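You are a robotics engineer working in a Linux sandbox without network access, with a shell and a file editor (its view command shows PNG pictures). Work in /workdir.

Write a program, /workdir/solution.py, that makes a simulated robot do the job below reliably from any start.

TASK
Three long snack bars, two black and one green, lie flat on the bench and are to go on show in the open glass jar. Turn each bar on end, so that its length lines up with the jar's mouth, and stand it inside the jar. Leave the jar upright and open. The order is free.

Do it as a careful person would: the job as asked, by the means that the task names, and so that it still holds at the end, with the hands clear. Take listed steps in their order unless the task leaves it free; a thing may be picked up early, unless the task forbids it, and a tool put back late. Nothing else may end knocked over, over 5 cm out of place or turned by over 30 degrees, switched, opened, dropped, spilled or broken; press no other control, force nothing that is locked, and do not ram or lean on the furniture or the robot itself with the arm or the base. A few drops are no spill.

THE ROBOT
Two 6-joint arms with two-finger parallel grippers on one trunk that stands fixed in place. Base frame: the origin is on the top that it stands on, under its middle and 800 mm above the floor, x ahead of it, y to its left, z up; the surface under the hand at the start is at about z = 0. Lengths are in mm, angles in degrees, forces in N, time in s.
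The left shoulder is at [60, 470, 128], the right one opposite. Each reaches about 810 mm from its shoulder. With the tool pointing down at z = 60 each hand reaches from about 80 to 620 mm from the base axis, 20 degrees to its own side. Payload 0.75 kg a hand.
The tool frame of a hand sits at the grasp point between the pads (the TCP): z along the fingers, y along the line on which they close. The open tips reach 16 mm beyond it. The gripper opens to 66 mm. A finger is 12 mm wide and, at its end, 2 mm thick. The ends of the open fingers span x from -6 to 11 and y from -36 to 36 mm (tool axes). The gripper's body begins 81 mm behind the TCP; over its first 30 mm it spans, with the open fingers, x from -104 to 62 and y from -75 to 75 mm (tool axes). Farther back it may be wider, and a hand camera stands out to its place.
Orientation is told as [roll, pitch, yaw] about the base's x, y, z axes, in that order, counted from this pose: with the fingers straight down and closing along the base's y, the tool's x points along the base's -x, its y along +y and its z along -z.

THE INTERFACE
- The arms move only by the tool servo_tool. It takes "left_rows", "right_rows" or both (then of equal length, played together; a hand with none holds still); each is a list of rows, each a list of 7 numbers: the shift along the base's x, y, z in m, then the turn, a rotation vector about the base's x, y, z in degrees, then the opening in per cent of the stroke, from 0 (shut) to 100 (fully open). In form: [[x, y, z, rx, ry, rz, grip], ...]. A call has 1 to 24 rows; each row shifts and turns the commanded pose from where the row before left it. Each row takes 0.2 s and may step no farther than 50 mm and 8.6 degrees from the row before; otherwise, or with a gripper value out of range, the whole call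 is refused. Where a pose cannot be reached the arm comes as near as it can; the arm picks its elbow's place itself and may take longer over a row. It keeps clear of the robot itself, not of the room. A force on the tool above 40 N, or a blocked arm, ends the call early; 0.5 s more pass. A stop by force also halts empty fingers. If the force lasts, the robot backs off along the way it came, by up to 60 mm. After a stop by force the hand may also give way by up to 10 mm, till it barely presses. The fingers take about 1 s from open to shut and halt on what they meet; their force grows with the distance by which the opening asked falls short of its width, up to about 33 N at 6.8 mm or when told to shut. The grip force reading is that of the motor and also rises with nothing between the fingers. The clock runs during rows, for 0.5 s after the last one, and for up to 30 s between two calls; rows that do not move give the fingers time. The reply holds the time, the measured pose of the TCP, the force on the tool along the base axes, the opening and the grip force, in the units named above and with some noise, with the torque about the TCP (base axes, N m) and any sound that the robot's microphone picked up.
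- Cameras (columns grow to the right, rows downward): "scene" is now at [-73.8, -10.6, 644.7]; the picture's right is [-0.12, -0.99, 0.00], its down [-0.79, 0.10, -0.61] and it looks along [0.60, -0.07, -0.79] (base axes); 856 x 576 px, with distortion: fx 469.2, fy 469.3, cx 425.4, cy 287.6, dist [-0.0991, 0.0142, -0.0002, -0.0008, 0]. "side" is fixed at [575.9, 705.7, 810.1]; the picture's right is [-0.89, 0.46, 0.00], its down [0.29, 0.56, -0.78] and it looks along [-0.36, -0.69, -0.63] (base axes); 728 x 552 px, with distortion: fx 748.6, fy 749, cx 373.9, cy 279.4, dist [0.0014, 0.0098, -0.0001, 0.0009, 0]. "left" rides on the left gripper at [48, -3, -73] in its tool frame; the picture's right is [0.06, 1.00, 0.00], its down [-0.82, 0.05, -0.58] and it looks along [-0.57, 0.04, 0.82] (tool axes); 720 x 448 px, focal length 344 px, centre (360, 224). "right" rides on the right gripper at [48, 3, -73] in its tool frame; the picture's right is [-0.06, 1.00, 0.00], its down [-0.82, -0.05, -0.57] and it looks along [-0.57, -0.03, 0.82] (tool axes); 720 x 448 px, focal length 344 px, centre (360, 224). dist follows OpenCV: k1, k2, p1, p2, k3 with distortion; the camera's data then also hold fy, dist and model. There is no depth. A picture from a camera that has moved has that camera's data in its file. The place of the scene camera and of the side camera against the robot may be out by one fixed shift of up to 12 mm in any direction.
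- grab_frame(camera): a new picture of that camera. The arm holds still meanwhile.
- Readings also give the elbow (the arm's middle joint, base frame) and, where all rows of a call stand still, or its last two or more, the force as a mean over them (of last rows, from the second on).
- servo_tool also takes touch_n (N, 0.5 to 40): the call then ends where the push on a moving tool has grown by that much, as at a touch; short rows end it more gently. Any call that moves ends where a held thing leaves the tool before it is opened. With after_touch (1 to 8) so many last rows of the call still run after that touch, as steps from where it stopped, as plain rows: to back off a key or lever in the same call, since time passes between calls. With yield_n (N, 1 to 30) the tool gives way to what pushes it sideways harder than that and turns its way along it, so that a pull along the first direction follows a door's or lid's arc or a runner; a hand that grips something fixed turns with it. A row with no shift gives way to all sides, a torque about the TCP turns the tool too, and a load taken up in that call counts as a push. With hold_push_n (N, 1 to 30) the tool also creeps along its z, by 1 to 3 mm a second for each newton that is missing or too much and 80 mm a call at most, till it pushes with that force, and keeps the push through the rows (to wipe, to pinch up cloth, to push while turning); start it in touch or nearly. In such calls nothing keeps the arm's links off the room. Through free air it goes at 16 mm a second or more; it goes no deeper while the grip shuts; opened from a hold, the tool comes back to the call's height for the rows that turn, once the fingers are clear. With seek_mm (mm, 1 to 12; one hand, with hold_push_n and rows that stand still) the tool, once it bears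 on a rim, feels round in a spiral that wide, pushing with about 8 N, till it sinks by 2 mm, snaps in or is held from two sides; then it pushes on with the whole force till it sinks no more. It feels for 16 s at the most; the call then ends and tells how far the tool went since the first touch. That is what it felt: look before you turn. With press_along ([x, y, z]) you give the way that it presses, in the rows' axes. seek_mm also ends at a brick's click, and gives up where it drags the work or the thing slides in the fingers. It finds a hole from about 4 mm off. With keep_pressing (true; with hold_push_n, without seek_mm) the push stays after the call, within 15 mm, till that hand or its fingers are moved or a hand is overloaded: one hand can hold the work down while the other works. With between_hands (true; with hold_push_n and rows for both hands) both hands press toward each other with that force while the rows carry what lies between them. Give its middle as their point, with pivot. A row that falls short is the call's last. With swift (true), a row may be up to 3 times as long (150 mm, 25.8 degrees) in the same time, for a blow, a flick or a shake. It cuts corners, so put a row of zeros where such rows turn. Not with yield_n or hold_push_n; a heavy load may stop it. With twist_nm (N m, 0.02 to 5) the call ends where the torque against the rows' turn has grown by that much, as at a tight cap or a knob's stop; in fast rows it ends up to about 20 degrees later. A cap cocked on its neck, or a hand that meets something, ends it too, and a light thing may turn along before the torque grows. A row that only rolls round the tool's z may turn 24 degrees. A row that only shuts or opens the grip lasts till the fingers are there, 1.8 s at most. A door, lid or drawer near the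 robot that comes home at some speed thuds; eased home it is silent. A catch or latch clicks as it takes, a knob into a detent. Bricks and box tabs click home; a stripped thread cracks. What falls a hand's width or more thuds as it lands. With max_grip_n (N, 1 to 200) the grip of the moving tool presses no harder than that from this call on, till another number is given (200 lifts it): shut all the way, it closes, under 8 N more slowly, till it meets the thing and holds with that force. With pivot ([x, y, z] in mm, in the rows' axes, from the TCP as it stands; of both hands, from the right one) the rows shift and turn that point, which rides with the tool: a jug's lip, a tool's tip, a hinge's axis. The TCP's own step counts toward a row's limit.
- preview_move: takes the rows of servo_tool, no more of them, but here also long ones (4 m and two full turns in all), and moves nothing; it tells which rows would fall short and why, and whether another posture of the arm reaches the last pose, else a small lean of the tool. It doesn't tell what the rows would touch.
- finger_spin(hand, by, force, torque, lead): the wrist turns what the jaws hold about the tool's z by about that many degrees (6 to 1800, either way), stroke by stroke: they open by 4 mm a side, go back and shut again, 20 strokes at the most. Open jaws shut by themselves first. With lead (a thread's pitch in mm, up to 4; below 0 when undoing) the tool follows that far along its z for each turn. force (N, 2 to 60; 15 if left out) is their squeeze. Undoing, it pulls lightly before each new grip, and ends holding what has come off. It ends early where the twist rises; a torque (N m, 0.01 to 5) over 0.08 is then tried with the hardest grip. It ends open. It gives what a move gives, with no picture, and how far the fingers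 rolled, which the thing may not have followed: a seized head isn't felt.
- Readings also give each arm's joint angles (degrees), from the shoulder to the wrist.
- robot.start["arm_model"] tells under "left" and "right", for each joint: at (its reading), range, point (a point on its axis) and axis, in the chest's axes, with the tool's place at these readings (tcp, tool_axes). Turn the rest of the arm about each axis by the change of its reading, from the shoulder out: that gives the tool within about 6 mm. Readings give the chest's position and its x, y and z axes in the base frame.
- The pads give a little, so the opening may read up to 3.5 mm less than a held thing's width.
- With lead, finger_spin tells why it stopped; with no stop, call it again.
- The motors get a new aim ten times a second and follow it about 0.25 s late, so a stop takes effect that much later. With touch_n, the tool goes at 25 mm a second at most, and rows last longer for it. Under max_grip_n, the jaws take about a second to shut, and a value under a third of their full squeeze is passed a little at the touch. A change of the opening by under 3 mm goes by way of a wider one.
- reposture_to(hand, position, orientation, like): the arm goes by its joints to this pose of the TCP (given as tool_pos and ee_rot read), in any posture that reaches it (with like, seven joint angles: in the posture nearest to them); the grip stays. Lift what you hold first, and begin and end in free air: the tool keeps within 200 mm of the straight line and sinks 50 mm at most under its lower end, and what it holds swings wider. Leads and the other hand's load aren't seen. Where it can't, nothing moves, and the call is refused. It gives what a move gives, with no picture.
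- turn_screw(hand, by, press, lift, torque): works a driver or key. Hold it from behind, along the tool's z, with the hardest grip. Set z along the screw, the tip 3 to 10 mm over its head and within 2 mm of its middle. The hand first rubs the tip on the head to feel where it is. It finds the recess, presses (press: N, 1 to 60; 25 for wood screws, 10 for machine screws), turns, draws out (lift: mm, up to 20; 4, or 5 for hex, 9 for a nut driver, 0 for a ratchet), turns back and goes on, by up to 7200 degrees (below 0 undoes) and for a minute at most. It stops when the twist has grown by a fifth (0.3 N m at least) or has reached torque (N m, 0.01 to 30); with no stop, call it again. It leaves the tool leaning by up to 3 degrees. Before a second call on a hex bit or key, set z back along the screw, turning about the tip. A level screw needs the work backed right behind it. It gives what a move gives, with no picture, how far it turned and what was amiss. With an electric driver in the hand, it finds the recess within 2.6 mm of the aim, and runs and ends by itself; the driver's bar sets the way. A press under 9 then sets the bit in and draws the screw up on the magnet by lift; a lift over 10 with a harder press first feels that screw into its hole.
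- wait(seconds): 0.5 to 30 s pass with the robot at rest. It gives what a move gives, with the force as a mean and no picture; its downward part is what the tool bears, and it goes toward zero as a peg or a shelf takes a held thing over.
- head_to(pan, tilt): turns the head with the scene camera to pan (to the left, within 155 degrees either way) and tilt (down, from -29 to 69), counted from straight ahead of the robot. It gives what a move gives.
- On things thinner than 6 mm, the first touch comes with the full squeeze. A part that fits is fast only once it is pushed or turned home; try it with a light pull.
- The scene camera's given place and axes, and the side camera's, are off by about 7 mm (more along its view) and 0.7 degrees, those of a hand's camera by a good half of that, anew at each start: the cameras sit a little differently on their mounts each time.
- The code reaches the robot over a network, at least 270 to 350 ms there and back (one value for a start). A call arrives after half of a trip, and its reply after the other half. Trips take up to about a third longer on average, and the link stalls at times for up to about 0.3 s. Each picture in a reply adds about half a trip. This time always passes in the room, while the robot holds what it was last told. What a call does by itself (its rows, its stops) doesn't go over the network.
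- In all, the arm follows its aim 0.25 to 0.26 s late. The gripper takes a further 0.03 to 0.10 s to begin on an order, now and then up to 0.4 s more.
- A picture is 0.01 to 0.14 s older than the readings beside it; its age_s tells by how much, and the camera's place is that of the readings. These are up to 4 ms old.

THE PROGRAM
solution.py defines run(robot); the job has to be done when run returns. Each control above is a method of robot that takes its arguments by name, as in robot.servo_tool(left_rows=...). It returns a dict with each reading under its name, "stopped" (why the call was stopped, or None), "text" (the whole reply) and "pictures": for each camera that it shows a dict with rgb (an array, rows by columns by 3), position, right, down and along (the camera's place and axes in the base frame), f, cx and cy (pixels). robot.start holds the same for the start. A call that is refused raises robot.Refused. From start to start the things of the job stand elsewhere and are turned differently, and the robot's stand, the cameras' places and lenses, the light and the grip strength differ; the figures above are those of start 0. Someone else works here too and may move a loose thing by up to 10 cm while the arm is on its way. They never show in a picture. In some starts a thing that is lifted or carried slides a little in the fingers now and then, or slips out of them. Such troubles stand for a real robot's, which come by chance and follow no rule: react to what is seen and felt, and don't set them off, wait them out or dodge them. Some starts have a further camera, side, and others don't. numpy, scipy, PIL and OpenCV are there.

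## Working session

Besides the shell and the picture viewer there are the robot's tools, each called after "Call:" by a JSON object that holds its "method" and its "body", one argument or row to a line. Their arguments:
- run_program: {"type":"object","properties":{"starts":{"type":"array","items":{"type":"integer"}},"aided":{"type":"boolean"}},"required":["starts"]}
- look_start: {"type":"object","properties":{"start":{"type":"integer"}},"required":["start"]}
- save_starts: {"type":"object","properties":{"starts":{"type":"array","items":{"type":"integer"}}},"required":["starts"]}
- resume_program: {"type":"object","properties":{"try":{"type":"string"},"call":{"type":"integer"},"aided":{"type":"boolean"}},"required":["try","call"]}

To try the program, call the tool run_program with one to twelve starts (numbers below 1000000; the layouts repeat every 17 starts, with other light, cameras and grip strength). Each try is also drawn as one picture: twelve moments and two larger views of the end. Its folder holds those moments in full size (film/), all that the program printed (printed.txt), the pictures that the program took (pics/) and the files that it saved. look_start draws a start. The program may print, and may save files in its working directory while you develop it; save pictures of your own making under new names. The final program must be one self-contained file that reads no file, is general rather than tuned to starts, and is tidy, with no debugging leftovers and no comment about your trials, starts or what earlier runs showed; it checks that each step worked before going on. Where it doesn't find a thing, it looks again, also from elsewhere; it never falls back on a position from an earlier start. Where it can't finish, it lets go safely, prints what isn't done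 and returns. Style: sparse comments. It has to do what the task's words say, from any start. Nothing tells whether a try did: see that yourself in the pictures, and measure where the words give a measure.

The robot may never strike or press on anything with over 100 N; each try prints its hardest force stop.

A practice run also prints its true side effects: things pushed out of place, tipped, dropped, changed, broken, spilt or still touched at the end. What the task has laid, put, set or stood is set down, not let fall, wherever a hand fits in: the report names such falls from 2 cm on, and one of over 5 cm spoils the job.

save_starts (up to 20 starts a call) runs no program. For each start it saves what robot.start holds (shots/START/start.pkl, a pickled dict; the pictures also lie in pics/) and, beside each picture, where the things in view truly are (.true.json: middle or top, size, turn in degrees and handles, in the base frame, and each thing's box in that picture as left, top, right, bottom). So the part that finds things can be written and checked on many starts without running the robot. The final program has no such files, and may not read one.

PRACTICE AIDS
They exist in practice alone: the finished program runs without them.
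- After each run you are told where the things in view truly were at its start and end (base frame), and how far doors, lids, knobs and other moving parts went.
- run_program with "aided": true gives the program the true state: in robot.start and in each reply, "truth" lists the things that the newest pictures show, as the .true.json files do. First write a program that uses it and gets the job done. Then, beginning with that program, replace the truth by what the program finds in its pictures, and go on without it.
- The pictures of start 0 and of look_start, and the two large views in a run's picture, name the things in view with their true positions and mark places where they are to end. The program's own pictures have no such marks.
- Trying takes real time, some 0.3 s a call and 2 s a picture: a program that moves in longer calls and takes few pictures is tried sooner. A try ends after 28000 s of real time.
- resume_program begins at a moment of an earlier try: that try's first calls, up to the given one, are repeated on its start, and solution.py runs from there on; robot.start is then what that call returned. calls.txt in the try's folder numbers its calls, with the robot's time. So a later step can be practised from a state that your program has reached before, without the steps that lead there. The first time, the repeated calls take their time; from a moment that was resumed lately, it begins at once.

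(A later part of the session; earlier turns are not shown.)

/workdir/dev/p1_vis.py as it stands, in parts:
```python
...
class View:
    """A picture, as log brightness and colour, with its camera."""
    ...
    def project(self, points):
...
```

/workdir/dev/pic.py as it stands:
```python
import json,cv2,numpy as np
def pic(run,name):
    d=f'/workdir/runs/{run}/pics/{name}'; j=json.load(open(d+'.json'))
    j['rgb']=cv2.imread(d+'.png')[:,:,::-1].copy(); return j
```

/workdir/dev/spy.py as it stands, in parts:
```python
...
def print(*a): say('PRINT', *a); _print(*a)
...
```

View /tmp/sheet.png

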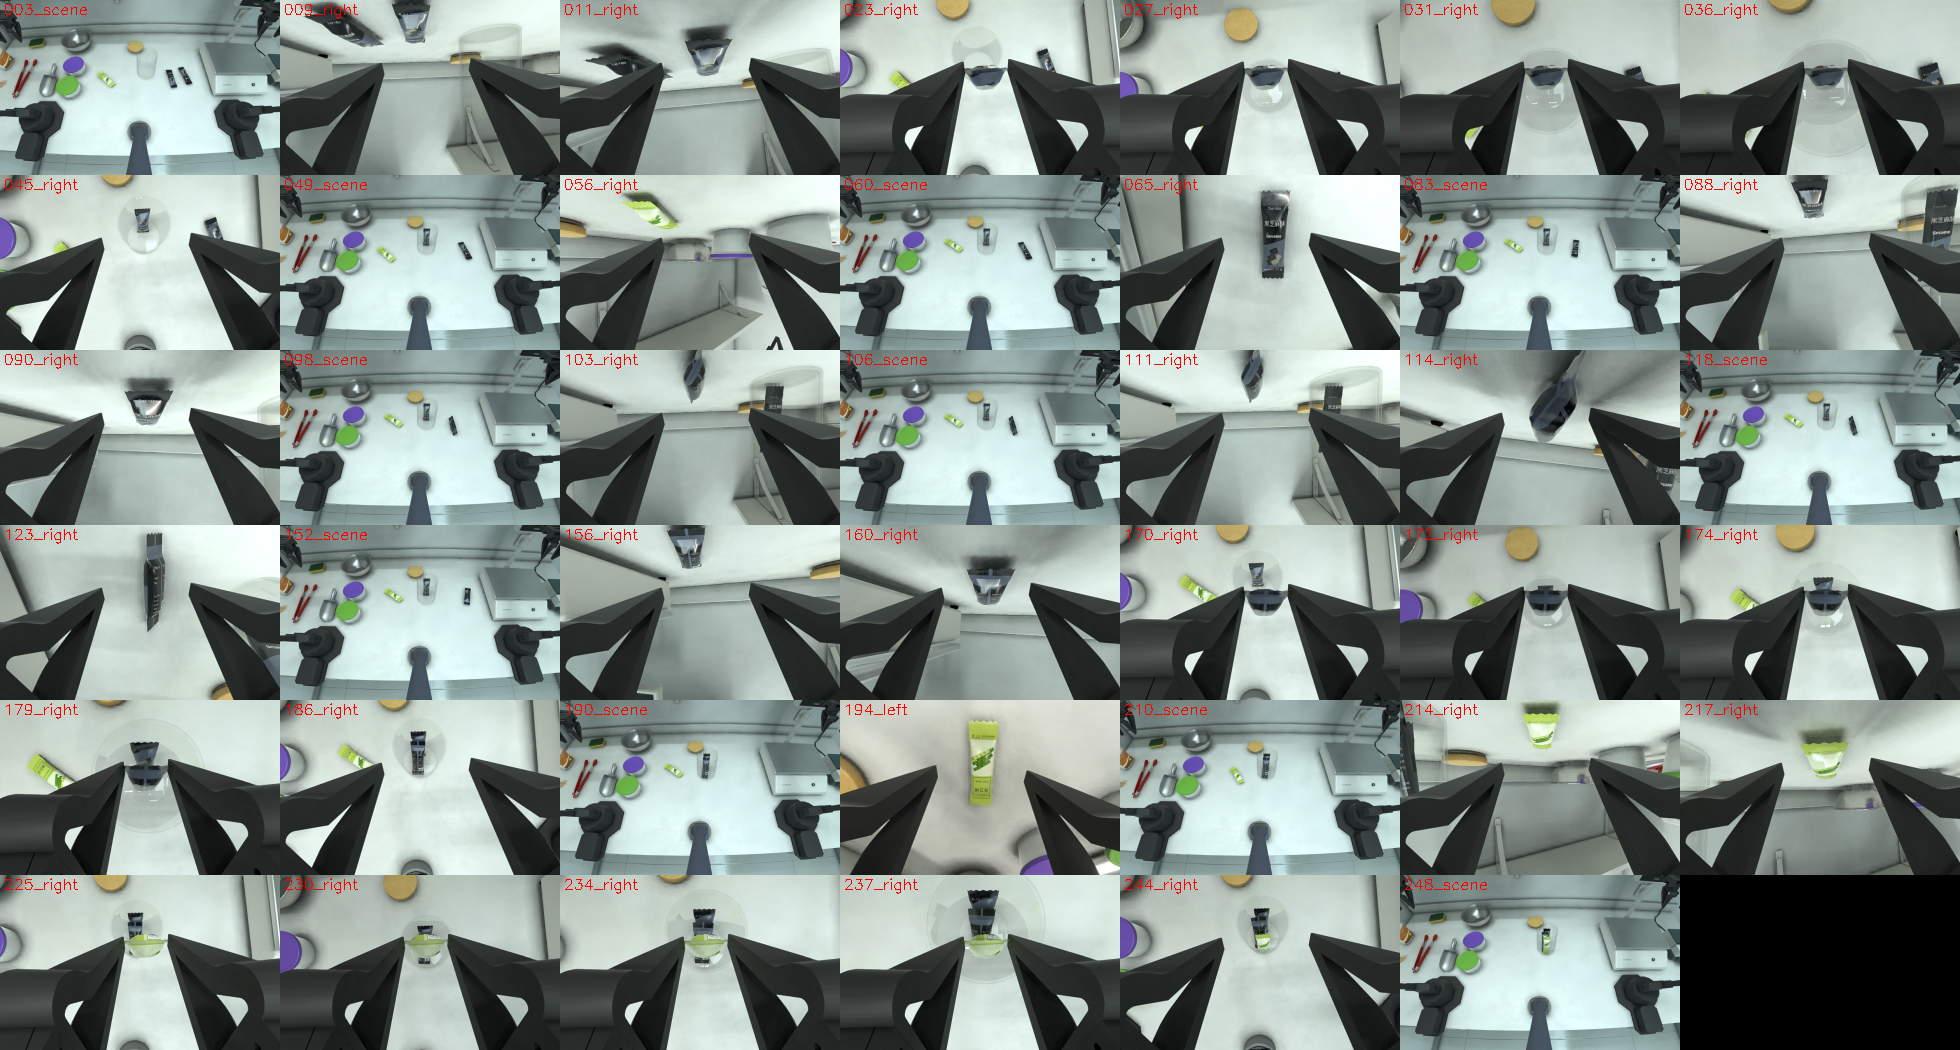

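```bash
cd /workdir; cp solution.py dev/final_v3.py; awk 'length>120' solution.py | wc -l; rm -rf __pycache__
```

```text
0
```

Call:
{"method": "run_program", "body": {
  "starts": [2017,2018,2019,2020,2021,2022,2023,2024,2025,2026]
}}

```text
start 2017: the program ran to its end; ended at 413 s after 154 calls; force stops 0; side effects: none; picture: runs/036_start2017/film.png
truly, at the start (base frame, mm): sesame bar middle [220.0, -351.0, 10.0], turned -57.0 degrees; glass storage jar middle [308.0, -126.0, 82.0], turned 72.0 degrees; pea stick pack middle [121.0, 29.0, 10.0], turned 171.0 degrees; sesame bar middle [395.0, -422.0, 10.0], turned 65.0 degrees; spray bottle trigger middle [403.0, 700.0, 225.0], turned to -0.0 degrees (shut 0.0, open 20.0); stock card middle [586.0, 480.0, 430.0], turned -90.0 degrees; purple tub lid middle [370.0, 322.0, 64.0], turned -90.0 degrees; green tub lid middle [230.0, 322.0, 64.0], turned -90.0 degrees; sweet scoop middle [300.0, 457.0, 21.0], turned 2.0 degrees; tongs middle [326.0, 540.0, 15.0], turned 0.0 degrees; ink pad middle [606.0, 325.0, 438.0], turned -90.0 degrees; tub with the purple lid middle [370.0, 322.0, 33.0], turned -90.0 degrees; tub with the green lid middle [230.0, 322.0, 33.0], turned -90.0 degrees; spray bottle middle [440.0, 700.0, 135.0], turned 0.0 degrees; rubber stamp middle [606.0, 630.0, 469.0], turned -90.0 degrees; steel mixing bowl middle [580.0, 352.0, 40.0], turned -90.0 degrees
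truly, at the end (base frame, mm): sesame bar middle [314.0, -123.0, 66.0], turned 93.0 degrees; glass storage jar middle [307.0, -130.0, 82.0], turned 72.0 degrees; pea stick pack middle [294.0, -133.0, 66.0], turned -86.0 degrees; sesame bar middle [335.0, -127.0, 66.0], turned 93.0 degrees; stock card middle [586.0, 480.0, 430.0], turned -90.0 degrees; spray bottle trigger middle [403.0, 700.0, 225.0], turned to -0.0 degrees (shut 0.0, open 20.0); ink pad middle [606.0, 325.0, 438.0], turned -90.0 degrees; purple tub lid middle [370.0, 322.0, 64.0], turned -90.0 degrees; green tub lid middle [230.0, 322.0, 64.0], turned -90.0 degrees; shop scale middle [370.0, -680.0, 210.0], turned -90.0 degrees; sweet scoop middle [300.0, 457.0, 21.0], turned 2.0 degrees; rubber stamp middle [606.0, 630.0, 469.0], turned -90.0 degrees; tongs middle [326.0, 540.0, 15.0], turned 0.0 degrees; tub with the purple lid middle [370.0, 322.0, 33.0], turned -90.0 degrees; tub with the green lid middle [230.0, 322.0, 33.0], turned -90.0 degrees; spray bottle middle [440.0, 700.0, 135.0], turned 0.0 degrees
truly, parts that move: spray bottle trigger turns from 0 (shut) to 20 (open) degrees: -0 at the start, -0 to -0 on the way, -0 at the end

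start 2018: the program ran to its end; ended at 318 s after 120 calls; force stops 0; side effects: none; picture: runs/036_start2018/film.png
truly, at the start (base frame, mm): sesame bar middle [187.0, -281.0, 10.0], turned -164.0 degrees; glass storage jar middle [389.0, -143.0, 82.0], turned -52.0 degrees; pea stick pack middle [291.0, 61.0, 10.0], turned 128.0 degrees; sesame bar middle [283.0, -399.0, 10.0], turned 66.0 degrees; tongs middle [326.0, 540.0, 15.0], turned 0.0 degrees; sweet scoop middle [300.0, 339.0, 21.0], turned 2.0 degrees; ink pad middle [606.0, 325.0, 438.0], turned -90.0 degrees; spray bottle middle [440.0, 700.0, 135.0], turned 0.0 degrees; purple tub lid middle [370.0, 204.0, 64.0], turned -90.0 degrees; green tub lid middle [230.0, 204.0, 64.0], turned -90.0 degrees; tub with the purple lid middle [370.0, 204.0, 33.0], turned -90.0 degrees; tub with the green lid middle [230.0, 204.0, 33.0], turned -90.0 degrees; tub with the white lid middle [606.0, 170.0, 463.0], turned -90.0 degrees
truly, at the end (base frame, mm): sesame bar middle [393.0, -146.0, 67.0], turned 89.0 degrees; glass storage jar middle [385.0, -143.0, 82.0], turned -55.0 degrees; pea stick pack middle [414.0, -146.0, 67.0], turned -91.0 degrees; sesame bar middle [373.0, -144.0, 67.0], turned -91.0 degrees; spray bottle trigger middle [403.0, 700.0, 225.0], turned to -0.0 degrees (shut 0.0, open 20.0); tongs middle [326.0, 540.0, 15.0], turned 0.0 degrees; sweet scoop middle [300.0, 339.0, 21.0], turned 2.0 degrees; ink pad middle [606.0, 325.0, 438.0], turned -90.0 degrees; shop scale middle [370.0, -680.0, 210.0], turned -90.0 degrees; spray bottle middle [440.0, 700.0, 135.0], turned 0.0 degrees; purple tub lid middle [370.0, 204.0, 64.0], turned -90.0 degrees; green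 tub lid middle [230.0, 204.0, 64.0], turned -90.0 degrees; shop scale tare button middle [226.0, -740.0, 64.0], slid to -0.0 (shut 0.0, open 2.0); tub with the purple lid middle [370.0, 204.0, 33.0], turned -90.0 degrees; tub with the green lid middle [230.0, 204.0, 33.0], turned -90.0 degrees; top drawer middle [241.0, 498.0, -112.0], slid to 0.0 (shut 0.0, open 695.0)
truly, parts that move: shop scale tare button slides from 0 (shut) to 2 (open) mm: -0 at the start, -0 to -0 on the way, -0 at the end; spray bottle trigger turns from 0 (shut) to 20 (open) degrees: -0 at the start, -0 to -0 on the way, -0 at the end; top drawer slides from 0 (shut) to 695 (open) mm: 0 at the start, 0 to 0 on the way, 0 at the end

start 2019: the program ran to its end; ended at 369 s after 143 calls; force stops 0; side effects: none; picture: runs/036_start2019/film.png
truly, at the start (base frame, mm): sesame bar middle [171.0, -284.0, 10.0], turned 113.0 degrees; glass storage jar middle [300.0, -205.0, 82.0], turned 91.0 degrees; pea stick pack middle [300.0, 10.0, 10.0], turned 116.0 degrees; sesame bar middle [487.0, -381.0, 10.0], turned -123.0 degrees; stock card middle [586.0, 530.0, 430.0], turned -90.0 degrees; ink pad middle [606.0, 375.0, 438.0], turned -90.0 degrees; sweet scoop middle [300.0, 363.0, 21.0], turned 2.0 degrees; tongs middle [326.0, 590.0, 15.0], turned 0.0 degrees; purple tub lid middle [370.0, 228.0, 64.0], turned -90.0 degrees; green tub lid middle [230.0, 228.0, 64.0], turned -90.0 degrees; spray bottle middle [440.0, 750.0, 135.0], turned 0.0 degrees; rubber stamp middle [606.0, 680.0, 469.0], turned -90.0 degrees; tub with the purple lid middle [370.0, 228.0, 33.0], turned -90.0 degrees; tub with the green lid middle [230.0, 228.0, 33.0], turned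 -90.0 degrees; tub with the white lid middle [606.0, 220.0, 463.0], turned -90.0 degrees; shop scale middle [370.0, -630.0, 210.0], turned -90.0 degrees
truly, at the end (base frame, mm): sesame bar middle [307.0, -208.0, 66.0], turned -98.0 degrees; glass storage jar middle [298.0, -208.0, 82.0], turned 90.0 degrees; pea stick pack middle [327.0, -211.0, 66.0], turned -98.0 degrees; sesame bar middle [286.0, -208.0, 66.0], turned 83.0 degrees; stock card middle [586.0, 530.0, 430.0], turned -90.0 degrees; shop scale middle [370.0, -630.0, 210.0], turned -90.0 degrees; ink pad middle [606.0, 375.0, 438.0], turned -90.0 degrees; sweet scoop middle [300.0, 363.0, 21.0], turned 2.0 degrees; tongs middle [326.0, 590.0, 15.0], turned 0.0 degrees; purple tub lid middle [370.0, 228.0, 64.0], turned -90.0 degrees; green tub lid middle [230.0, 228.0, 64.0], turned -90.0 degrees; shop scale tare button middle [226.0, -690.0, 64.0], slid to -0.0 (shut 0.0, open 2.0); spray bottle middle [440.0, 750.0, 135.0], turned 0.0 degrees; rubber stamp middle [606.0, 680.0, 469.0], turned -90.0 degrees; tub with the purple lid middle [370.0, 228.0, 33.0], turned -90.0 degrees; tub with the green lid middle [230.0, 228.0, 33.0], turned -90.0 degrees
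truly, parts that move: shop scale tare button slides from 0 (shut) to 2 (open) mm: -0 at the start, -0 to -0 on the way, -0 at the end; top drawer slides from 0 (shut) to 695 (open) mm: 0 at the start, 0 to 0 on the way, 0 at the end

start 2020: the program ran to its end; ended at 281 s after 108 calls; force stops 0; side effects: none; picture: runs/036_start2020/film.png
truly, at the start (base frame, mm): sesame bar middle [177.0, 80.0, 10.0], turned -113.0 degrees; glass storage jar middle [382.0, 220.0, 82.0], turned -16.0 degrees; pea stick pack middle [113.0, 307.0, 10.0], turned -30.0 degrees; sesame bar middle [305.0, -98.0, 10.0], turned -102.0 degrees; power key of the label printer middle [280.0, -582.0, 89.0], slid to -0.0 (shut 0.0, open 2.0); green sweets key of the label printer middle [280.0, -620.0, 89.0], slid to -0.0 (shut 0.0, open 2.0); shop scale tare button middle [226.0, -390.0, 64.0], slid to -0.0 (shut 0.0, open 2.0); lid of the label printer middle [374.0, -620.0, 92.0], turned to -0.0 degrees (shut 0.0, open 105.0); shop scale middle [370.0, -330.0, 210.0], turned -90.0 degrees; purple sweets key of the label printer middle [280.0, -658.0, 89.0], slid to -0.0 (shut 0.0, open 2.0); label printer middle [323.0, -620.0, 44.0], turned -90.0 degrees; purple tub lid middle [283.0, 630.0, 64.0], turned -90.0 degrees; shop scale plug middle [718.0, -480.0, 160.0], turned -90.0 degrees; green tub lid middle [143.0, 630.0, 64.0], turned -90.0 degrees; lid middle [550.0, 220.0, 13.0], turned -90.0 degrees
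truly, at the end (base frame, mm): sesame bar middle [408.0, 226.0, 67.0], turned 94.0 degrees; glass storage jar middle [379.0, 222.0, 82.0], turned -15.0 degrees; pea stick pack middle [367.0, 221.0, 67.0], turned -86.0 degrees; sesame bar middle [387.0, 226.0, 67.0], turned 94.0 degrees; power key of the label printer middle [280.0, -582.0, 89.0], slid to -0.0 (shut 0.0, open 2.0); green sweets key of the label printer middle [280.0, -620.0, 89.0], slid to -0.0 (shut 0.0, open 2.0); shop scale tare button middle [226.0, -390.0, 64.0], slid to -0.0 (shut 0.0, open 2.0); lid of the label printer middle [374.0, -620.0, 92.0], turned to -0.0 degrees (shut 0.0, open 105.0); shop scale middle [370.0, -330.0, 210.0], turned -90.0 degrees; purple sweets key of the label printer middle [280.0, -658.0, 89.0], slid to -0.0 (shut 0.0, open 2.0); purple tub lid middle [283.0, 630.0, 64.0], turned -90.0 degrees; label printer middle [323.0, -620.0, 44.0], turned -90.0 degrees; tub with the purple lid middle [283.0, 630.0, 33.0], turned -90.0 degrees; green tub lid middle [143.0, 630.0, 64.0], turned -90.0 degrees; tub with the green lid middle [143.0, 630.0, 33.0], turned -90.0 degrees; steel mixing bowl middle [493.0, 660.0, 40.0], turned -90.0 degrees
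truly, parts that move: power key of the label printer slides from 0 (shut) to 2 (open) mm: -0 at the start, -0 to -0 on the way, -0 at the end; green sweets key of the label printer slides from 0 (shut) to 2 (open) mm: -0 at the start, -0 to -0 on the way, -0 at the end; shop scale tare button slides from 0 (shut) to 2 (open) mm: -0 at the start, -0 to -0 on the way, -0 at the end; lid of the label printer turns from 0 (shut) to 105 (open) degrees: -0 at the start, -0 to -0 on the way, -0 at the end; purple sweets key of the label printer slides from 0 (shut) to 2 (open) mm: -0 at the start, -0 to -0 on the way, -0 at the end
the left arm stopped: stopped in row 7 (left hand): the held thing left the tool; the commanded pose is now the measured one

start 2021: the program ran to its end; ended at 342 s after 145 calls; force stops 0; side effects: none; picture: runs/036_start2021/film.png
truly, at the start (base frame, mm): sesame bar middle [168.0, -232.0, 10.0], turned 92.0 degrees; glass storage jar middle [196.0, -145.0, 82.0], turned -88.0 degrees; pea stick pack middle [304.0, 88.0, 10.0], turned -133.0 degrees; sesame bar middle [437.0, -391.0, 10.0], turned 25.0 degrees; stock card middle [586.0, 530.0, 430.0], turned -90.0 degrees; spray bottle trigger middle [403.0, 750.0, 225.0], turned to -0.0 degrees (shut 0.0, open 20.0); ink pad middle [606.0, 375.0, 438.0], turned -90.0 degrees; sweet scoop middle [300.0, 377.0, 21.0], turned 2.0 degrees; tongs middle [326.0, 590.0, 15.0], turned 0.0 degrees; purple tub lid middle [370.0, 242.0, 64.0], turned -90.0 degrees; green tub lid middle [230.0, 242.0, 64.0], turned -90.0 degrees; tub with the purple lid middle [370.0, 242.0, 33.0], turned -90.0 degrees; tub with the green lid middle [230.0, 242.0, 33.0], turned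 -90.0 degrees; spray bottle middle [440.0, 750.0, 135.0], turned 0.0 degrees; tub with the white lid middle [606.0, 220.0, 463.0], turned -90.0 degrees; shop scale middle [370.0, -630.0, 210.0], turned -90.0 degrees
truly, at the end (base frame, mm): sesame bar middle [202.0, -144.0, 66.0], turned -82.0 degrees; glass storage jar middle [195.0, -145.0, 82.0], turned -89.0 degrees; pea stick pack middle [181.0, -145.0, 66.0], turned -83.0 degrees; sesame bar middle [223.0, -140.0, 66.0], turned -82.0 degrees; shop scale middle [370.0, -630.0, 210.0], turned -90.0 degrees; spray bottle trigger middle [403.0, 750.0, 225.0], turned to -0.0 degrees (shut 0.0, open 20.0); sweet scoop middle [300.0, 377.0, 21.0], turned 2.0 degrees; shop scale tare button middle [226.0, -690.0, 64.0], slid to -0.0 (shut 0.0, open 2.0); tongs middle [326.0, 590.0, 15.0], turned 0.0 degrees; purple tub lid middle [370.0, 242.0, 64.0], turned -90.0 degrees; green tub lid middle [230.0, 242.0, 64.0], turned -90.0 degrees; tub with the purple lid middle [370.0, 242.0, 33.0], turned -90.0 degrees; tub with the green lid middle [230.0, 242.0, 33.0], turned -90.0 degrees; spray bottle middle [440.0, 750.0, 135.0], turned 0.0 degrees
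truly, parts that move: spray bottle trigger turns from 0 (shut) to 20 (open) degrees: -0 at the start, -0 to -0 on the way, -0 at the end; shop scale tare button slides from 0 (shut) to 2 (open) mm: -0 at the start, -0 to -0 on the way, -0 at the end; top drawer slides from 0 (shut) to 695 (open) mm: 0 at the start, 0 to 0 on the way, 0 at the end
the black bar is not seen where it was

start 2022: the program ran to its end; ended at 297 s after 120 calls; force stops 0; side effects: none; picture: runs/036_start2022/film.png
truly, at the start (base frame, mm): sesame bar middle [163.0, 130.0, 10.0], turned -116.0 degrees; glass storage jar middle [179.0, 283.0, 82.0], turned 23.0 degrees; pea stick pack middle [242.0, 436.0, 10.0], turned 128.0 degrees; sesame bar middle [413.0, 103.0, 10.0], turned 2.0 degrees; power key of the label printer middle [280.0, -482.0, 89.0], slid to -0.0 (shut 0.0, open 2.0); green sweets key of the label printer middle [280.0, -520.0, 89.0], slid to -0.0 (shut 0.0, open 2.0); lid of the label printer middle [374.0, -520.0, 92.0], turned to -0.0 degrees (shut 0.0, open 105.0); purple sweets key of the label printer middle [280.0, -558.0, 89.0], slid to -0.0 (shut 0.0, open 2.0); label printer middle [323.0, -520.0, 44.0], turned -90.0 degrees; shop scale tare button middle [226.0, -290.0, 64.0], slid to -0.0 (shut 0.0, open 2.0); shop scale middle [370.0, -230.0, 210.0], turned -90.0 degrees; tub with the white lid middle [606.0, 620.0, 463.0], turned -90.0 degrees; lid middle [550.0, 320.0, 13.0], turned -90.0 degrees; white tub lid middle [606.0, 620.0, 494.0], turned -90.0 degrees; label printer cord middle [609.0, -571.0, 24.0]
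truly, at the end (base frame, mm): sesame bar middle [177.0, 255.0, 67.0], turned 0.0 degrees; glass storage jar middle [174.0, 287.0, 82.0], turned 23.0 degrees; pea stick pack middle [179.0, 278.0, 67.0], turned 0.0 degrees; sesame bar middle [194.0, 300.0, 66.0], turned 178.0 degrees; power key of the label printer middle [280.0, -482.0, 89.0], slid to -0.0 (shut 0.0, open 2.0); green sweets key of the label printer middle [280.0, -520.0, 89.0], slid to -0.0 (shut 0.0, open 2.0); lid of the label printer middle [374.0, -520.0, 92.0], turned to -0.0 degrees (shut 0.0, open 105.0); purple sweets key of the label printer middle [280.0, -558.0, 89.0], slid to -0.0 (shut 0.0, open 2.0); label printer middle [323.0, -520.0, 44.0], turned -90.0 degrees; shop scale tare button middle [226.0, -290.0, 64.0], slid to -0.0 (shut 0.0, open 2.0); tub with the white lid middle [606.0, 620.0, 463.0], turned -90.0 degrees; shop scale middle [370.0, -230.0, 210.0], turned -90.0 degrees; white tub lid middle [606.0, 620.0, 494.0], turned -90.0 degrees; purple tub lid middle [268.0, 730.0, 64.0], turned -90.0 degrees; tub with the purple lid middle [268.0, 730.0, 33.0], turned -90.0 degrees; green tub lid middle [128.0, 730.0, 64.0], turned -90.0 degrees
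truly, parts that move: power key of the label printer slides from 0 (shut) to 2 (open) mm: -0 at the start, -0 to -0 on the way, -0 at the end; green sweets key of the label printer slides from 0 (shut) to 2 (open) mm: -0 at the start, -0 to -0 on the way, -0 at the end; lid of the label printer turns from 0 (shut) to 105 (open) degrees: -0 at the start, -0 to -0 on the way, -0 at the end; purple sweets key of the label printer slides from 0 (shut) to 2 (open) mm: -0 at the start, -0 to -0 on the way, -0 at the end; shop scale tare button slides from 0 (shut) to 2 (open) mm: -0 at the start, -0 to -0 on the way, -0 at the end

start 2023: the program ran to its end; ended at 442 s after 170 calls; force stops 0; side effects: none; picture: runs/036_start2023/film.png
truly, at the start (base frame, mm): sesame bar middle [213.0, -105.0, 10.0], turned -85.0 degrees; glass storage jar middle [394.0, -43.0, 82.0], turned 170.0 degrees; pea stick pack middle [247.0, 219.0, 10.0], turned -143.0 degrees; sesame bar middle [293.0, -361.0, 10.0], turned 106.0 degrees; purple tub lid middle [370.0, 364.0, 64.0], turned -90.0 degrees; green tub lid middle [230.0, 364.0, 64.0], turned -90.0 degrees; ink pad middle [606.0, 375.0, 438.0], turned -90.0 degrees; spray bottle trigger middle [403.0, 750.0, 225.0], turned to -0.0 degrees (shut 0.0, open 20.0); sweet scoop middle [300.0, 499.0, 21.0], turned 2.0 degrees; tub with the purple lid middle [370.0, 364.0, 33.0], turned -90.0 degrees; tub with the green lid middle [230.0, 364.0, 33.0], turned -90.0 degrees; tongs middle [326.0, 590.0, 15.0], turned 0.0 degrees; spray bottle middle [440.0, 750.0, 135.0], turned 0.0 degrees; tub with the white lid middle [606.0, 220.0, 463.0], turned -90.0 degrees; white tub lid middle [606.0, 220.0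, 494.0], turned -90.0 degrees; steel mixing bowl middle [580.0, 394.0, 40.0], turned -90.0 degrees
truly, at the end (base frame, mm): sesame bar middle [401.0, -46.0, 66.0], turned -85.0 degrees; glass storage jar middle [392.0, -46.0, 82.0], turned 171.0 degrees; pea stick pack middle [381.0, -47.0, 66.0], turned -85.0 degrees; sesame bar middle [421.0, -45.0, 67.0], turned -85.0 degrees; ink pad middle [606.0, 375.0, 438.0], turned -90.0 degrees; purple tub lid middle [370.0, 364.0, 64.0], turned -90.0 degrees; green tub lid middle [230.0, 364.0, 64.0], turned -90.0 degrees; shop scale middle [370.0, -630.0, 210.0], turned -90.0 degrees; sweet scoop middle [300.0, 499.0, 21.0], turned 2.0 degrees; tub with the purple lid middle [370.0, 364.0, 33.0], turned -90.0 degrees; tub with the green lid middle [230.0, 364.0, 33.0], turned -90.0 degrees; tongs middle [326.0, 590.0, 15.0], turned 0.0 degrees; shop scale tare button middle [226.0, -690.0, 64.0], slid to -0.0 (shut 0.0, open 2.0); tub with the white lid middle [606.0, 220.0, 463.0], turned -90.0 degrees; spray bottle middle [440.0, 750.0, 135.0], turned 0.0 degrees; white tub lid middle [606.0, 220.0, 494.0], turned -90.0 degrees
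truly, parts that move: spray bottle trigger turns from 0 (shut) to 20 (open) degrees: -0 at the start, -0 to -0 on the way, -0 at the end; shop scale tare button slides from 0 (shut) to 2 (open) mm: -0 at the start, -0 to -0 on the way, -0 at the end; top drawer slides from 0 (shut) to 695 (open) mm: 0 at the start, 0 to 0 on the way, 0 at the end; second drawer slides from 0 (shut) to 695 (open) mm: 0 at the start, 0 to 0 on the way, 0 at the end
the black bar is not seen where it was

start 2024: the program ran to its end; ended at 390 s after 159 calls; force stops 0; side effects: none; picture: runs/036_start2024/film.png
truly, at the start (base frame, mm): sesame bar middle [52.0, -145.0, 10.0], turned 167.0 degrees; glass storage jar middle [157.0, 33.0, 82.0], turned 129.0 degrees; pea stick pack middle [221.0, 281.0, 10.0], turned -141.0 degrees; sesame bar middle [272.0, -243.0, 10.0], turned -15.0 degrees; purple tub lid middle [376.0, 435.0, 64.0], turned -77.0 degrees; green tub lid middle [244.0, 357.0, 64.0], turned -74.0 degrees; tub with the purple lid middle [376.0, 435.0, 33.0], turned -77.0 degrees; tub with the green lid middle [244.0, 357.0, 33.0], turned -74.0 degrees; sweet scoop middle [243.0, 565.0, 21.0], turned 2.0 degrees; steel mixing bowl middle [524.0, 460.0, 40.0], turned -90.0 degrees; tongs middle [326.0, 690.0, 15.0], turned 0.0 degrees; spray bottle trigger middle [404.0, 850.0, 225.0], turned to -0.0 degrees (shut 0.0, open 20.0); shop scale middle [370.0, -530.0, 210.0], turned -90.0 degrees
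truly, at the end (base frame, mm): sesame bar middle [169.0, 41.0, 66.0], turned -49.0 degrees; glass storage jar middle [157.0, 34.0, 82.0], turned 130.0 degrees; pea stick pack middle [151.0, 31.0, 66.0], turned -50.0 degrees; sesame bar middle [136.0, 16.0, 66.0], turned 131.0 degrees; purple tub lid middle [376.0, 435.0, 64.0], turned -77.0 degrees; shop scale middle [370.0, -530.0, 210.0], turned -90.0 degrees; green tub lid middle [255.0, 365.0, 64.0], turned -74.0 degrees; shop scale tare button middle [226.0, -590.0, 64.0], slid to -0.0 (shut 0.0, open 2.0); tub with the purple lid middle [376.0, 435.0, 33.0], turned -77.0 degrees; tub with the green lid middle [255.0, 365.0, 33.0], turned -74.0 degrees; sweet scoop middle [243.0, 565.0, 21.0], turned 2.0 degrees; steel mixing bowl middle [524.0, 460.0, 40.0], turned -90.0 degrees; tongs middle [326.0, 690.0, 15.0], turned 0.0 degrees; spray bottle trigger middle [404.0, 850.0, 225.0], turned to -0.0 degrees (shut 0.0, open 20.0); power key of the label printer middle [280.0, -782.0, 89.0], slid to -0.0 (shut 0.0, open 2.0); green sweets key of the label printer middle [280.0, -820.0, 89.0], slid to -0.0 (shut 0.0, open 2.0)
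truly, parts that move: spray bottle trigger turns from 0 (shut) to 20 (open) degrees: -0 at the start, -0 to -0 on the way, -0 at the end; shop scale tare button slides from 0 (shut) to 2 (open) mm: -0 at the start, -0 to -0 on the way, -0 at the end; top drawer slides from 0 (shut) to 695 (open) mm: 0 at the start, 0 to 0 on the way, 0 at the end; left bench cupboard door turns from 0 (shut) to 108 (open) degrees: 0 at the start, 0 to 0 on the way, 0 at the end; power key of the label printer slides from 0 (shut) to 2 (open) mm: -0 at the start, -0 to -0 on the way, -0 at the end; green sweets key of the label printer slides from 0 (shut) to 2 (open) mm: -0 at the start, -0 to -0 on the way, -0 at the end
the left arm stopped: stopped in row 6 (left hand): the held thing left the tool; the commanded pose is now the measured one

start 2025: the program ran to its end; ended at 415 s after 166 calls; force stops 0; side effects: none; picture: runs/036_start2025/film.png
truly, at the start (base frame, mm): sesame bar middle [254.0, -228.0, 10.0], turned -78.0 degrees; glass storage jar middle [422.0, -32.0, 82.0], turned -68.0 degrees; pea stick pack middle [162.0, 171.0, 10.0], turned 128.0 degrees; sesame bar middle [353.0, -355.0, 10.0], turned -11.0 degrees; stock card middle [586.0, 530.0, 430.0], turned -90.0 degrees; purple tub lid middle [370.0, 374.0, 64.0], turned -90.0 degrees; green tub lid middle [230.0, 374.0, 64.0], turned -90.0 degrees; ink pad middle [606.0, 375.0, 438.0], turned -90.0 degrees; spray bottle trigger middle [403.0, 750.0, 225.0], turned to -0.0 degrees (shut 0.0, open 20.0); sweet scoop middle [300.0, 509.0, 21.0], turned 2.0 degrees; tub with the purple lid middle [370.0, 374.0, 33.0], turned -90.0 degrees; tub with the green lid middle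 [230.0, 374.0, 33.0], turned -90.0 degrees; tongs middle [326.0, 590.0, 15.0], turned 0.0 degrees; rubber stamp middle [606.0, 680.0, 469.0], turned -90.0 degrees; spray bottle middle [440.0, 750.0, 135.0], turned 0.0 degrees; tub with the white lid middle [606.0, 220.0, 463.0], turned -90.0 degrees
truly, at the end (base frame, mm): sesame bar middle [455.0, -29.0, 67.0], turned 103.0 degrees; glass storage jar middle [423.0, -36.0, 82.0], turned -72.0 degrees; pea stick pack middle [410.0, -14.0, 67.0], turned -74.0 degrees; sesame bar middle [435.0, -32.0, 67.0], turned 103.0 degrees; stock card middle [586.0, 530.0, 430.0], turned -90.0 degrees; ink pad middle [606.0, 375.0, 438.0], turned -90.0 degrees; purple tub lid middle [370.0, 374.0, 64.0], turned -90.0 degrees; green tub lid middle [230.0, 374.0, 64.0], turned -90.0 degrees; spray bottle trigger middle [403.0, 750.0, 225.0], turned to -0.0 degrees (shut 0.0, open 20.0); shop scale middle [370.0, -630.0, 210.0], turned -90.0 degrees; sweet scoop middle [300.0, 509.0, 21.0], turned 2.0 degrees; tub with the purple lid middle [370.0, 374.0, 33.0], turned -90.0 degrees; tub with the green lid middle [230.0, 374.0, 33.0], turned -90.0 degrees; tongs middle [326.0, 590.0, 15.0], turned 0.0 degrees; shop scale tare button middle [226.0, -690.0, 64.0], slid to -0.0 (shut 0.0, open 2.0); rubber stamp middle [606.0, 680.0, 469.0], turned -90.0 degrees
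truly, parts that move: spray bottle trigger turns from 0 (shut) to 20 (open) degrees: -0 at the start, -0 to -0 on the way, -0 at the end; shop scale tare button slides from 0 (shut) to 2 (open) mm: -0 at the start, -0 to -0 on the way, -0 at the end; top drawer slides from 0 (shut) to 695 (open) mm: 0 at the start, 0 to 0 on the way, 0 at the end
the right arm stopped: stopped in row 6 (right hand): the held thing left the tool; the commanded pose is now the measured one

start 2026: the program ran to its end; ended at 353 s after 143 calls; force stops 0; side effects: none; picture: runs/036_start2026/film.png
truly, at the start (base frame, mm): sesame bar middle [126.0, -337.0, 10.0], turned 52.0 degrees; glass storage jar middle [206.0, -105.0, 82.0], turned 22.0 degrees; pea stick pack middle [313.0, 64.0, 10.0], turned -147.0 degrees; sesame bar middle [342.0, -365.0, 10.0], turned 147.0 degrees; stock card middle [586.0, 530.0, 430.0], turned -90.0 degrees; spray bottle trigger middle [403.0, 750.0, 225.0], turned to -0.0 degrees (shut 0.0, open 20.0); sweet scoop middle [300.0, 411.0, 21.0], turned 2.0 degrees; ink pad middle [606.0, 375.0, 438.0], turned -90.0 degrees; green tub lid middle [230.0, 276.0, 64.0], turned -90.0 degrees; purple tub lid middle [370.0, 276.0, 64.0], turned -90.0 degrees; tongs middle [326.0, 590.0, 15.0], turned 0.0 degrees; tub with the green lid middle [230.0, 276.0, 33.0], turned -90.0 degrees; tub with the purple lid middle [370.0, 276.0, 33.0], turned -90.0 degrees; spray bottle middle [440.0, 750.0, 135.0], turned 0.0 degrees; rubber stamp middle [606.0, 680.0, 469.0], turned -90.0 degrees; tub with the white lid middle [606.0, 220.0, 463.0], turned -90.0 degrees
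truly, at the end (base frame, mm): sesame bar middle [204.0, -107.0, 61.0], turned -87.0 degrees; glass storage jar middle [206.0, -109.0, 82.0], turned 23.0 degrees; pea stick pack middle [234.0, -108.0, 66.0], turned -88.0 degrees; sesame bar middle [173.0, -114.0, 68.0], turned 98.0 degrees; stock card middle [586.0, 530.0, 430.0], turned -90.0 degrees; spray bottle trigger middle [403.0, 750.0, 225.0], turned to -0.0 degrees (shut 0.0, open 20.0); sweet scoop middle [300.0, 411.0, 21.0], turned 2.0 degrees; shop scale middle [370.0, -630.0, 210.0], turned -90.0 degrees; ink pad middle [606.0, 375.0, 438.0], turned -90.0 degrees; green tub lid middle [230.0, 276.0, 64.0], turned -90.0 degrees; purple tub lid middle [370.0, 276.0, 64.0], turned -90.0 degrees; tongs middle [326.0, 590.0, 15.0], turned 0.0 degrees; tub with the green lid middle [230.0, 276.0, 33.0], turned -90.0 degrees; tub with the purple lid middle [370.0, 276.0, 33.0], turned -90.0 degrees; shop scale tare button middle [226.0, -690.0, 64.0], slid to -0.0 (shut 0.0, open 2.0); spray bottle middle [440.0, 750.0, 135.0], turned 0.0 degrees
truly, parts that move: spray bottle trigger turns from 0 (shut) to 20 (open) degrees: -0 at the start, -0 to -0 on the way, -0 at the end; shop scale tare button slides from 0 (shut) to 2 (open) mm: -0 at the start, -0 to -0 on the way, -0 at the end; left bench cupboard door turns from 0 (shut) to 108 (open) degrees: 0 at the start, 0 to 0 on the way, 0 at the end
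the fingers missed the black bar
```

```bash
cd /workdir; ls runs/036_start2024/film; python3 - <<'E'
import cv2,glob,numpy as np,json,sys
sys.path.insert(0,'dev')
jars={2017:(307,-130),2018:(385,-143),2019:(298,-208),2020:(379,222),2021:(195,-145),2022:(174,287),2023:(392,-46),2024:(157,34),2025:(423,-36),2026:(206,-109)}
import importlib.util
sp=importlib.util.spec_from_file_location('s','dev/final_v3.py'); s=importlib.util.module_from_spec(sp); sp.loader.exec_module(s)
from pic import pic
import os
rows=[[],[]]
for k,(x,y) in jars.items():
    run=f'036_start{k}'
    f=sorted(glob.glob(f'runs/{run}/pics/*_scene.png'))[-1]
    p=pic(run,os.path.basename(f)[:-4]); v=s.View(p); u=v.project(np.array([x,y,82.])).round().astype(int)
    im=cv2.imread(f); c=im[max(u[1]-65,0):u[1]+65,max(u[0]-65,0):u[0]+65]; c=cv2.resize(c,(360,360),interpolation=cv2.INTER_CUBIC)
    cv2.putText(c,str(k),(3,18),0,0.6,(0,0,255),2); rows[(k-2017)//5].append(c)
cv2.imwrite('/tmp/ends.png',np.vstack([np.hstack(r) for r in rows]))
E
rm -rf __pycache__
```

```text
00_0s.png
01_19s.png
02_49s.png
03_75s.png
04_100s.png
05_127s.png
06_159s.png
07_195s.png
08_242s.png
09_286s.png
10_340s.png
11_390s.png
```

View /tmp/ends.png

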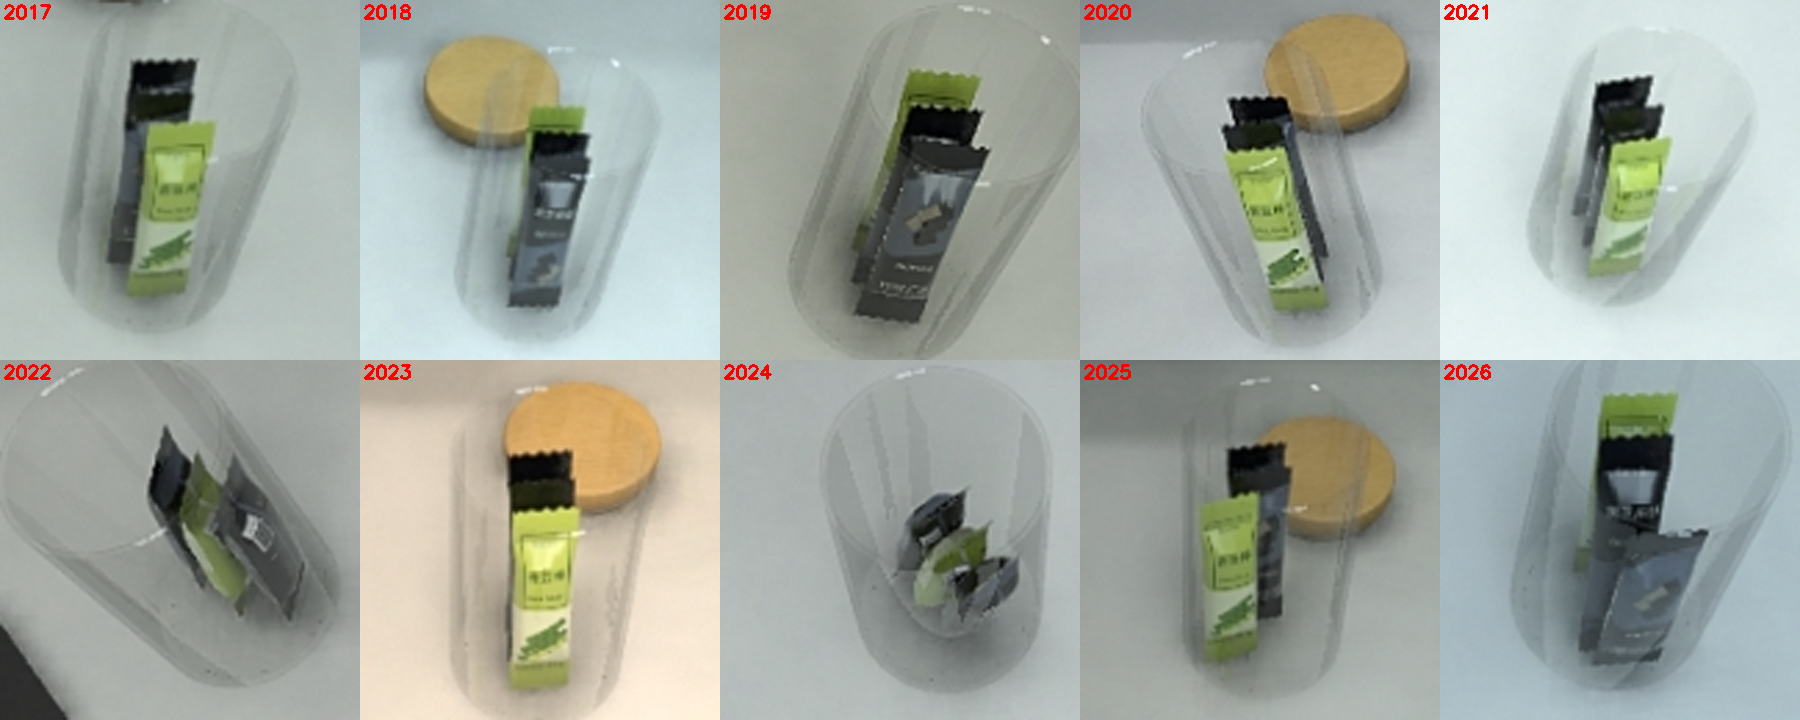

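View /workdir/runs/036_start2024/film.png

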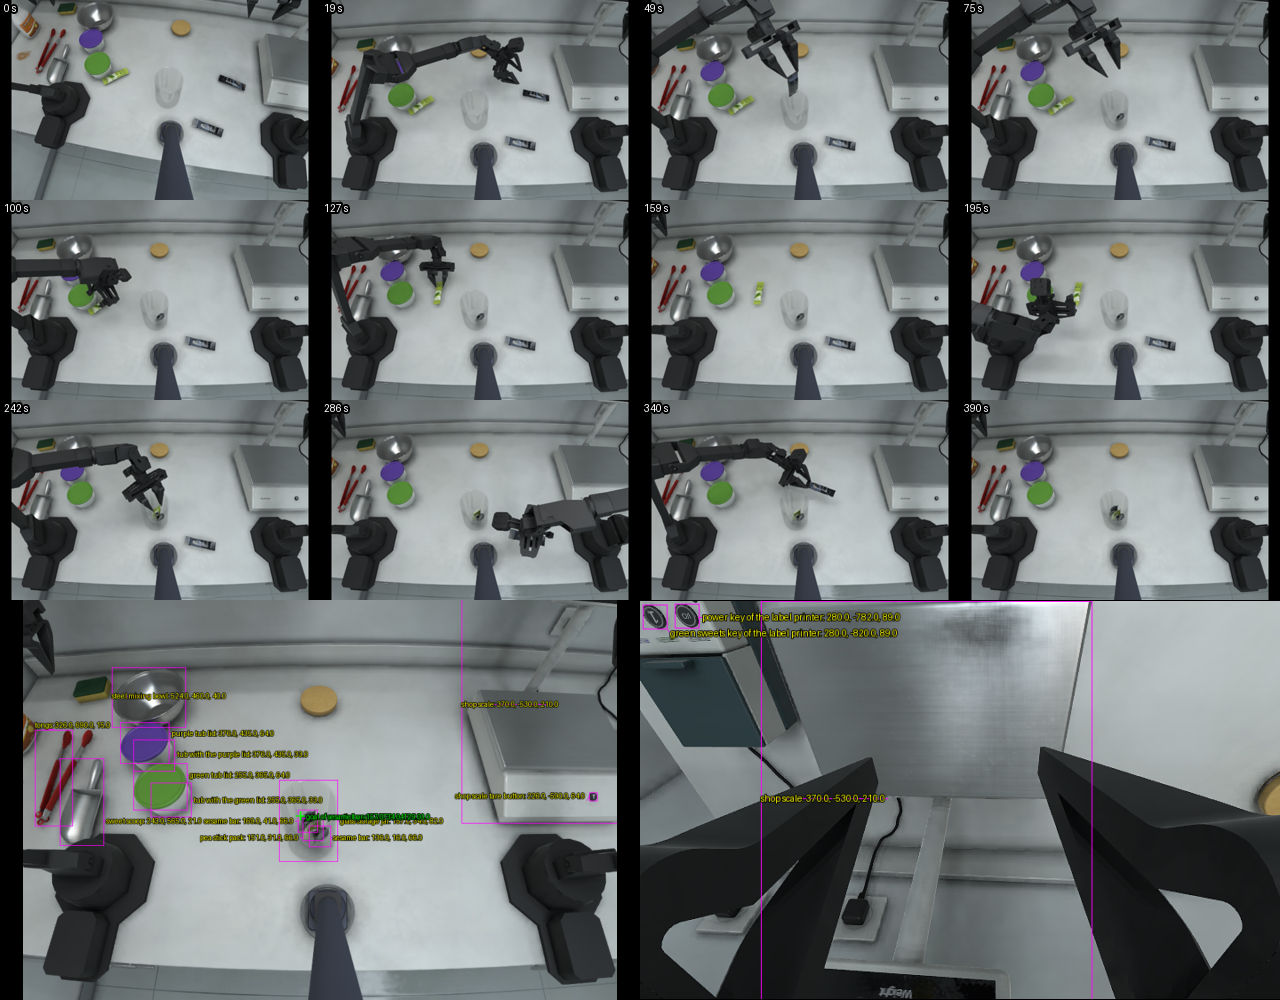

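```bash
cd /workdir; python3 - <<'E'
import cv2,glob,numpy as np,os
from scipy import ndimage
for run in ('036_start2024','031_start2007'):
  print(run)
  for f in sorted(glob.glob(f'runs/{run}/pics/*_scene.png'))[1:]+sorted(glob.glob(f'runs/{run}/film/*.png'))[1:]:
    im=cv2.imread(f).astype(float); b,g,r=im.transpose(2,0,1)
    m=ndimage.binary_opening((g>1.25*r)&(g>1.6*b)&(g>60),iterations=3); l,n=ndimage.label(m)
    if not n: print(os.path.basename(f),'-'); continue
    k=np.bincount(l.ravel())[1:].argmax()+1
    print(' ',os.path.basename(f),np.round(ndimage.center_of_mass(l==k),1),(l==k).sum())
E
grep -n "" runs/036_start2024/calls.txt | sed -n 36,100p | awk '{printf "%s %s %s; ",$1,$2,$4}'; ls runs/036_start2024/pics | grep png | tr '\n' ' '
```

```text
036_start2024
  004_scene.png [273.6 200.3] 3869
  048_scene.png [273.6 200.3] 3869
  087_scene.png [267.5 196.7] 3765
  102_scene.png [267.5 196.7] 3766
  136_scene.png [267.5 196.8] 3763
  158_scene.png [267.5 196.7] 3765
  195_scene.png [267.5 196.7] 3766
  01_19s.png [189.8 161.8] 1840
  02_49s.png [189.8 161.8] 1842
  03_75s.png [189.8 161.8] 1842
  04_100s.png [191.2 159.1] 1598
  05_127s.png [185.5 159.4] 1799
  06_159s.png [185.5 159.4] 1801
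  07_195s.png [194.8 142.6] 250
  08_242s.png [185.5 159.4] 1803
  09_286s.png [185.5 159.4] 1800
  10_340s.png [185.5 159.4] 1799
  11_390s.png [185.5 159.3] 1817
031_start2007
  004_scene.png [274.4 201.7] 3100
  048_scene.png [274.4 201.6] 3102
  085_scene.png [269.1 198.4] 3011
  121_scene.png [269.1 198.4] 3012
  136_scene.png [269.1 198.4] 3012
  159_scene.png [269.1 198.4] 3014
  198_scene.png [269.1 198.4] 3014
  01_20s.png [190.4 162.7] 1485
  02_53s.png [190.4 162.7] 1485
  03_73s.png [190.3 162.7] 1481
  04_101s.png [190.3 162.7] 1483
  05_132s.png [186.7 160.6] 1445
  06_165s.png [186.7 160.6] 1444
  07_221s.png [186.7 160.6] 1447
  08_268s.png [186.7 160.6] 1444
  09_313s.png [186.7 160.6] 1445
  10_377s.png [186.7 160.6] 1446
  11_434s.png [186.8 160.5] 1464
36:36 83.6 grab_frame; 37:37 94.5 servo_tool; 38:38 97.5 servo_tool; 39:39 99.5 servo_tool; 40:40 99.8 grab_frame; 41:41 103.0 servo_tool; 42:42 104.9 servo_tool; 43:43 106.0 servo_tool; 44:44 107.5 servo_tool; 45:45 111.9 servo_tool; 46:46 113.8 servo_tool; 47:47 115.9 servo_tool; 48:48 118.6 servo_tool; 49:49 120.3 servo_tool; 50:50 121.4 servo_tool; 51:51 123.0 servo_tool; 52:52 126.4 servo_tool; 53:53 128.7 servo_tool; 54:54 130.0 servo_tool; 55:55 131.5 servo_tool; 56:56 133.0 servo_tool; 57:57 135.0 servo_tool; 58:58 136.3 servo_tool; 59:59 137.4 servo_tool; 60:60 140.1 servo_tool; 61:61 141.2 servo_tool; 62:62 142.6 servo_tool; 63:63 143.8 servo_tool; 64:64 145.2 servo_tool; 65:65 147.1 servo_tool; 66:66 150.2 servo_tool; 67:67 150.5 grab_frame; 68:68 159.0 servo_tool; 69:69 162.7 servo_tool; 70:70 164.7 servo_tool; 71:71 165.1 grab_frame; 72:72 170.1 servo_tool; 73:73 170.5 grab_frame; 74:74 172.8 servo_tool; 75:75 175.1 servo_tool; 76:76 177.7 servo_tool; 77:77 179.0 servo_tool; 78:78 182.3 servo_tool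; 79:79 182.7 grab_frame; 80:80 191.4 servo_tool; 81:81 195.2 servo_tool; 82:82 197.1 servo_tool; 83:83 197.4 grab_frame; 84:84 202.5 servo_tool; 85:85 203.0 grab_frame; 86:86 206.0 servo_tool; 87:87 208.3 servo_tool; 88:88 210.4 servo_tool; 89:89 216.1 servo_tool; 90:90 217.3 servo_tool; 91:91 217.6 grab_frame; 92:92 223.2 servo_tool; 93:93 223.6 grab_frame; 94:94 228.9 servo_tool; 95:95 229.5 grab_frame; 96:96 234.5 servo_tool; 97:97 235.7 servo_tool; 98:98 236.2 grab_frame; 99:99 240.3 servo_tool; 100:100 242.0 servo_tool; 000_left.png 000_right.png 000_scene.png 000_side.png 004_scene.png 011_left.png 015_left.png 024_left.png 027_left.png 032_left.png 036_left.png 045_left.png 048_scene.png 053_left.png 087_scene.png 092_left.png 095_left.png 102_scene.png 107_left.png 109_left.png 117_left.png 119_left.png 122_left.png 125_left.png 133_left.png 136_scene.png 141_right.png 158_scene.png 163_left.png 166_left.png 176_left.png 178_left.png 182_left.png 185_left.png 193_left.png 195_scene.png 
```

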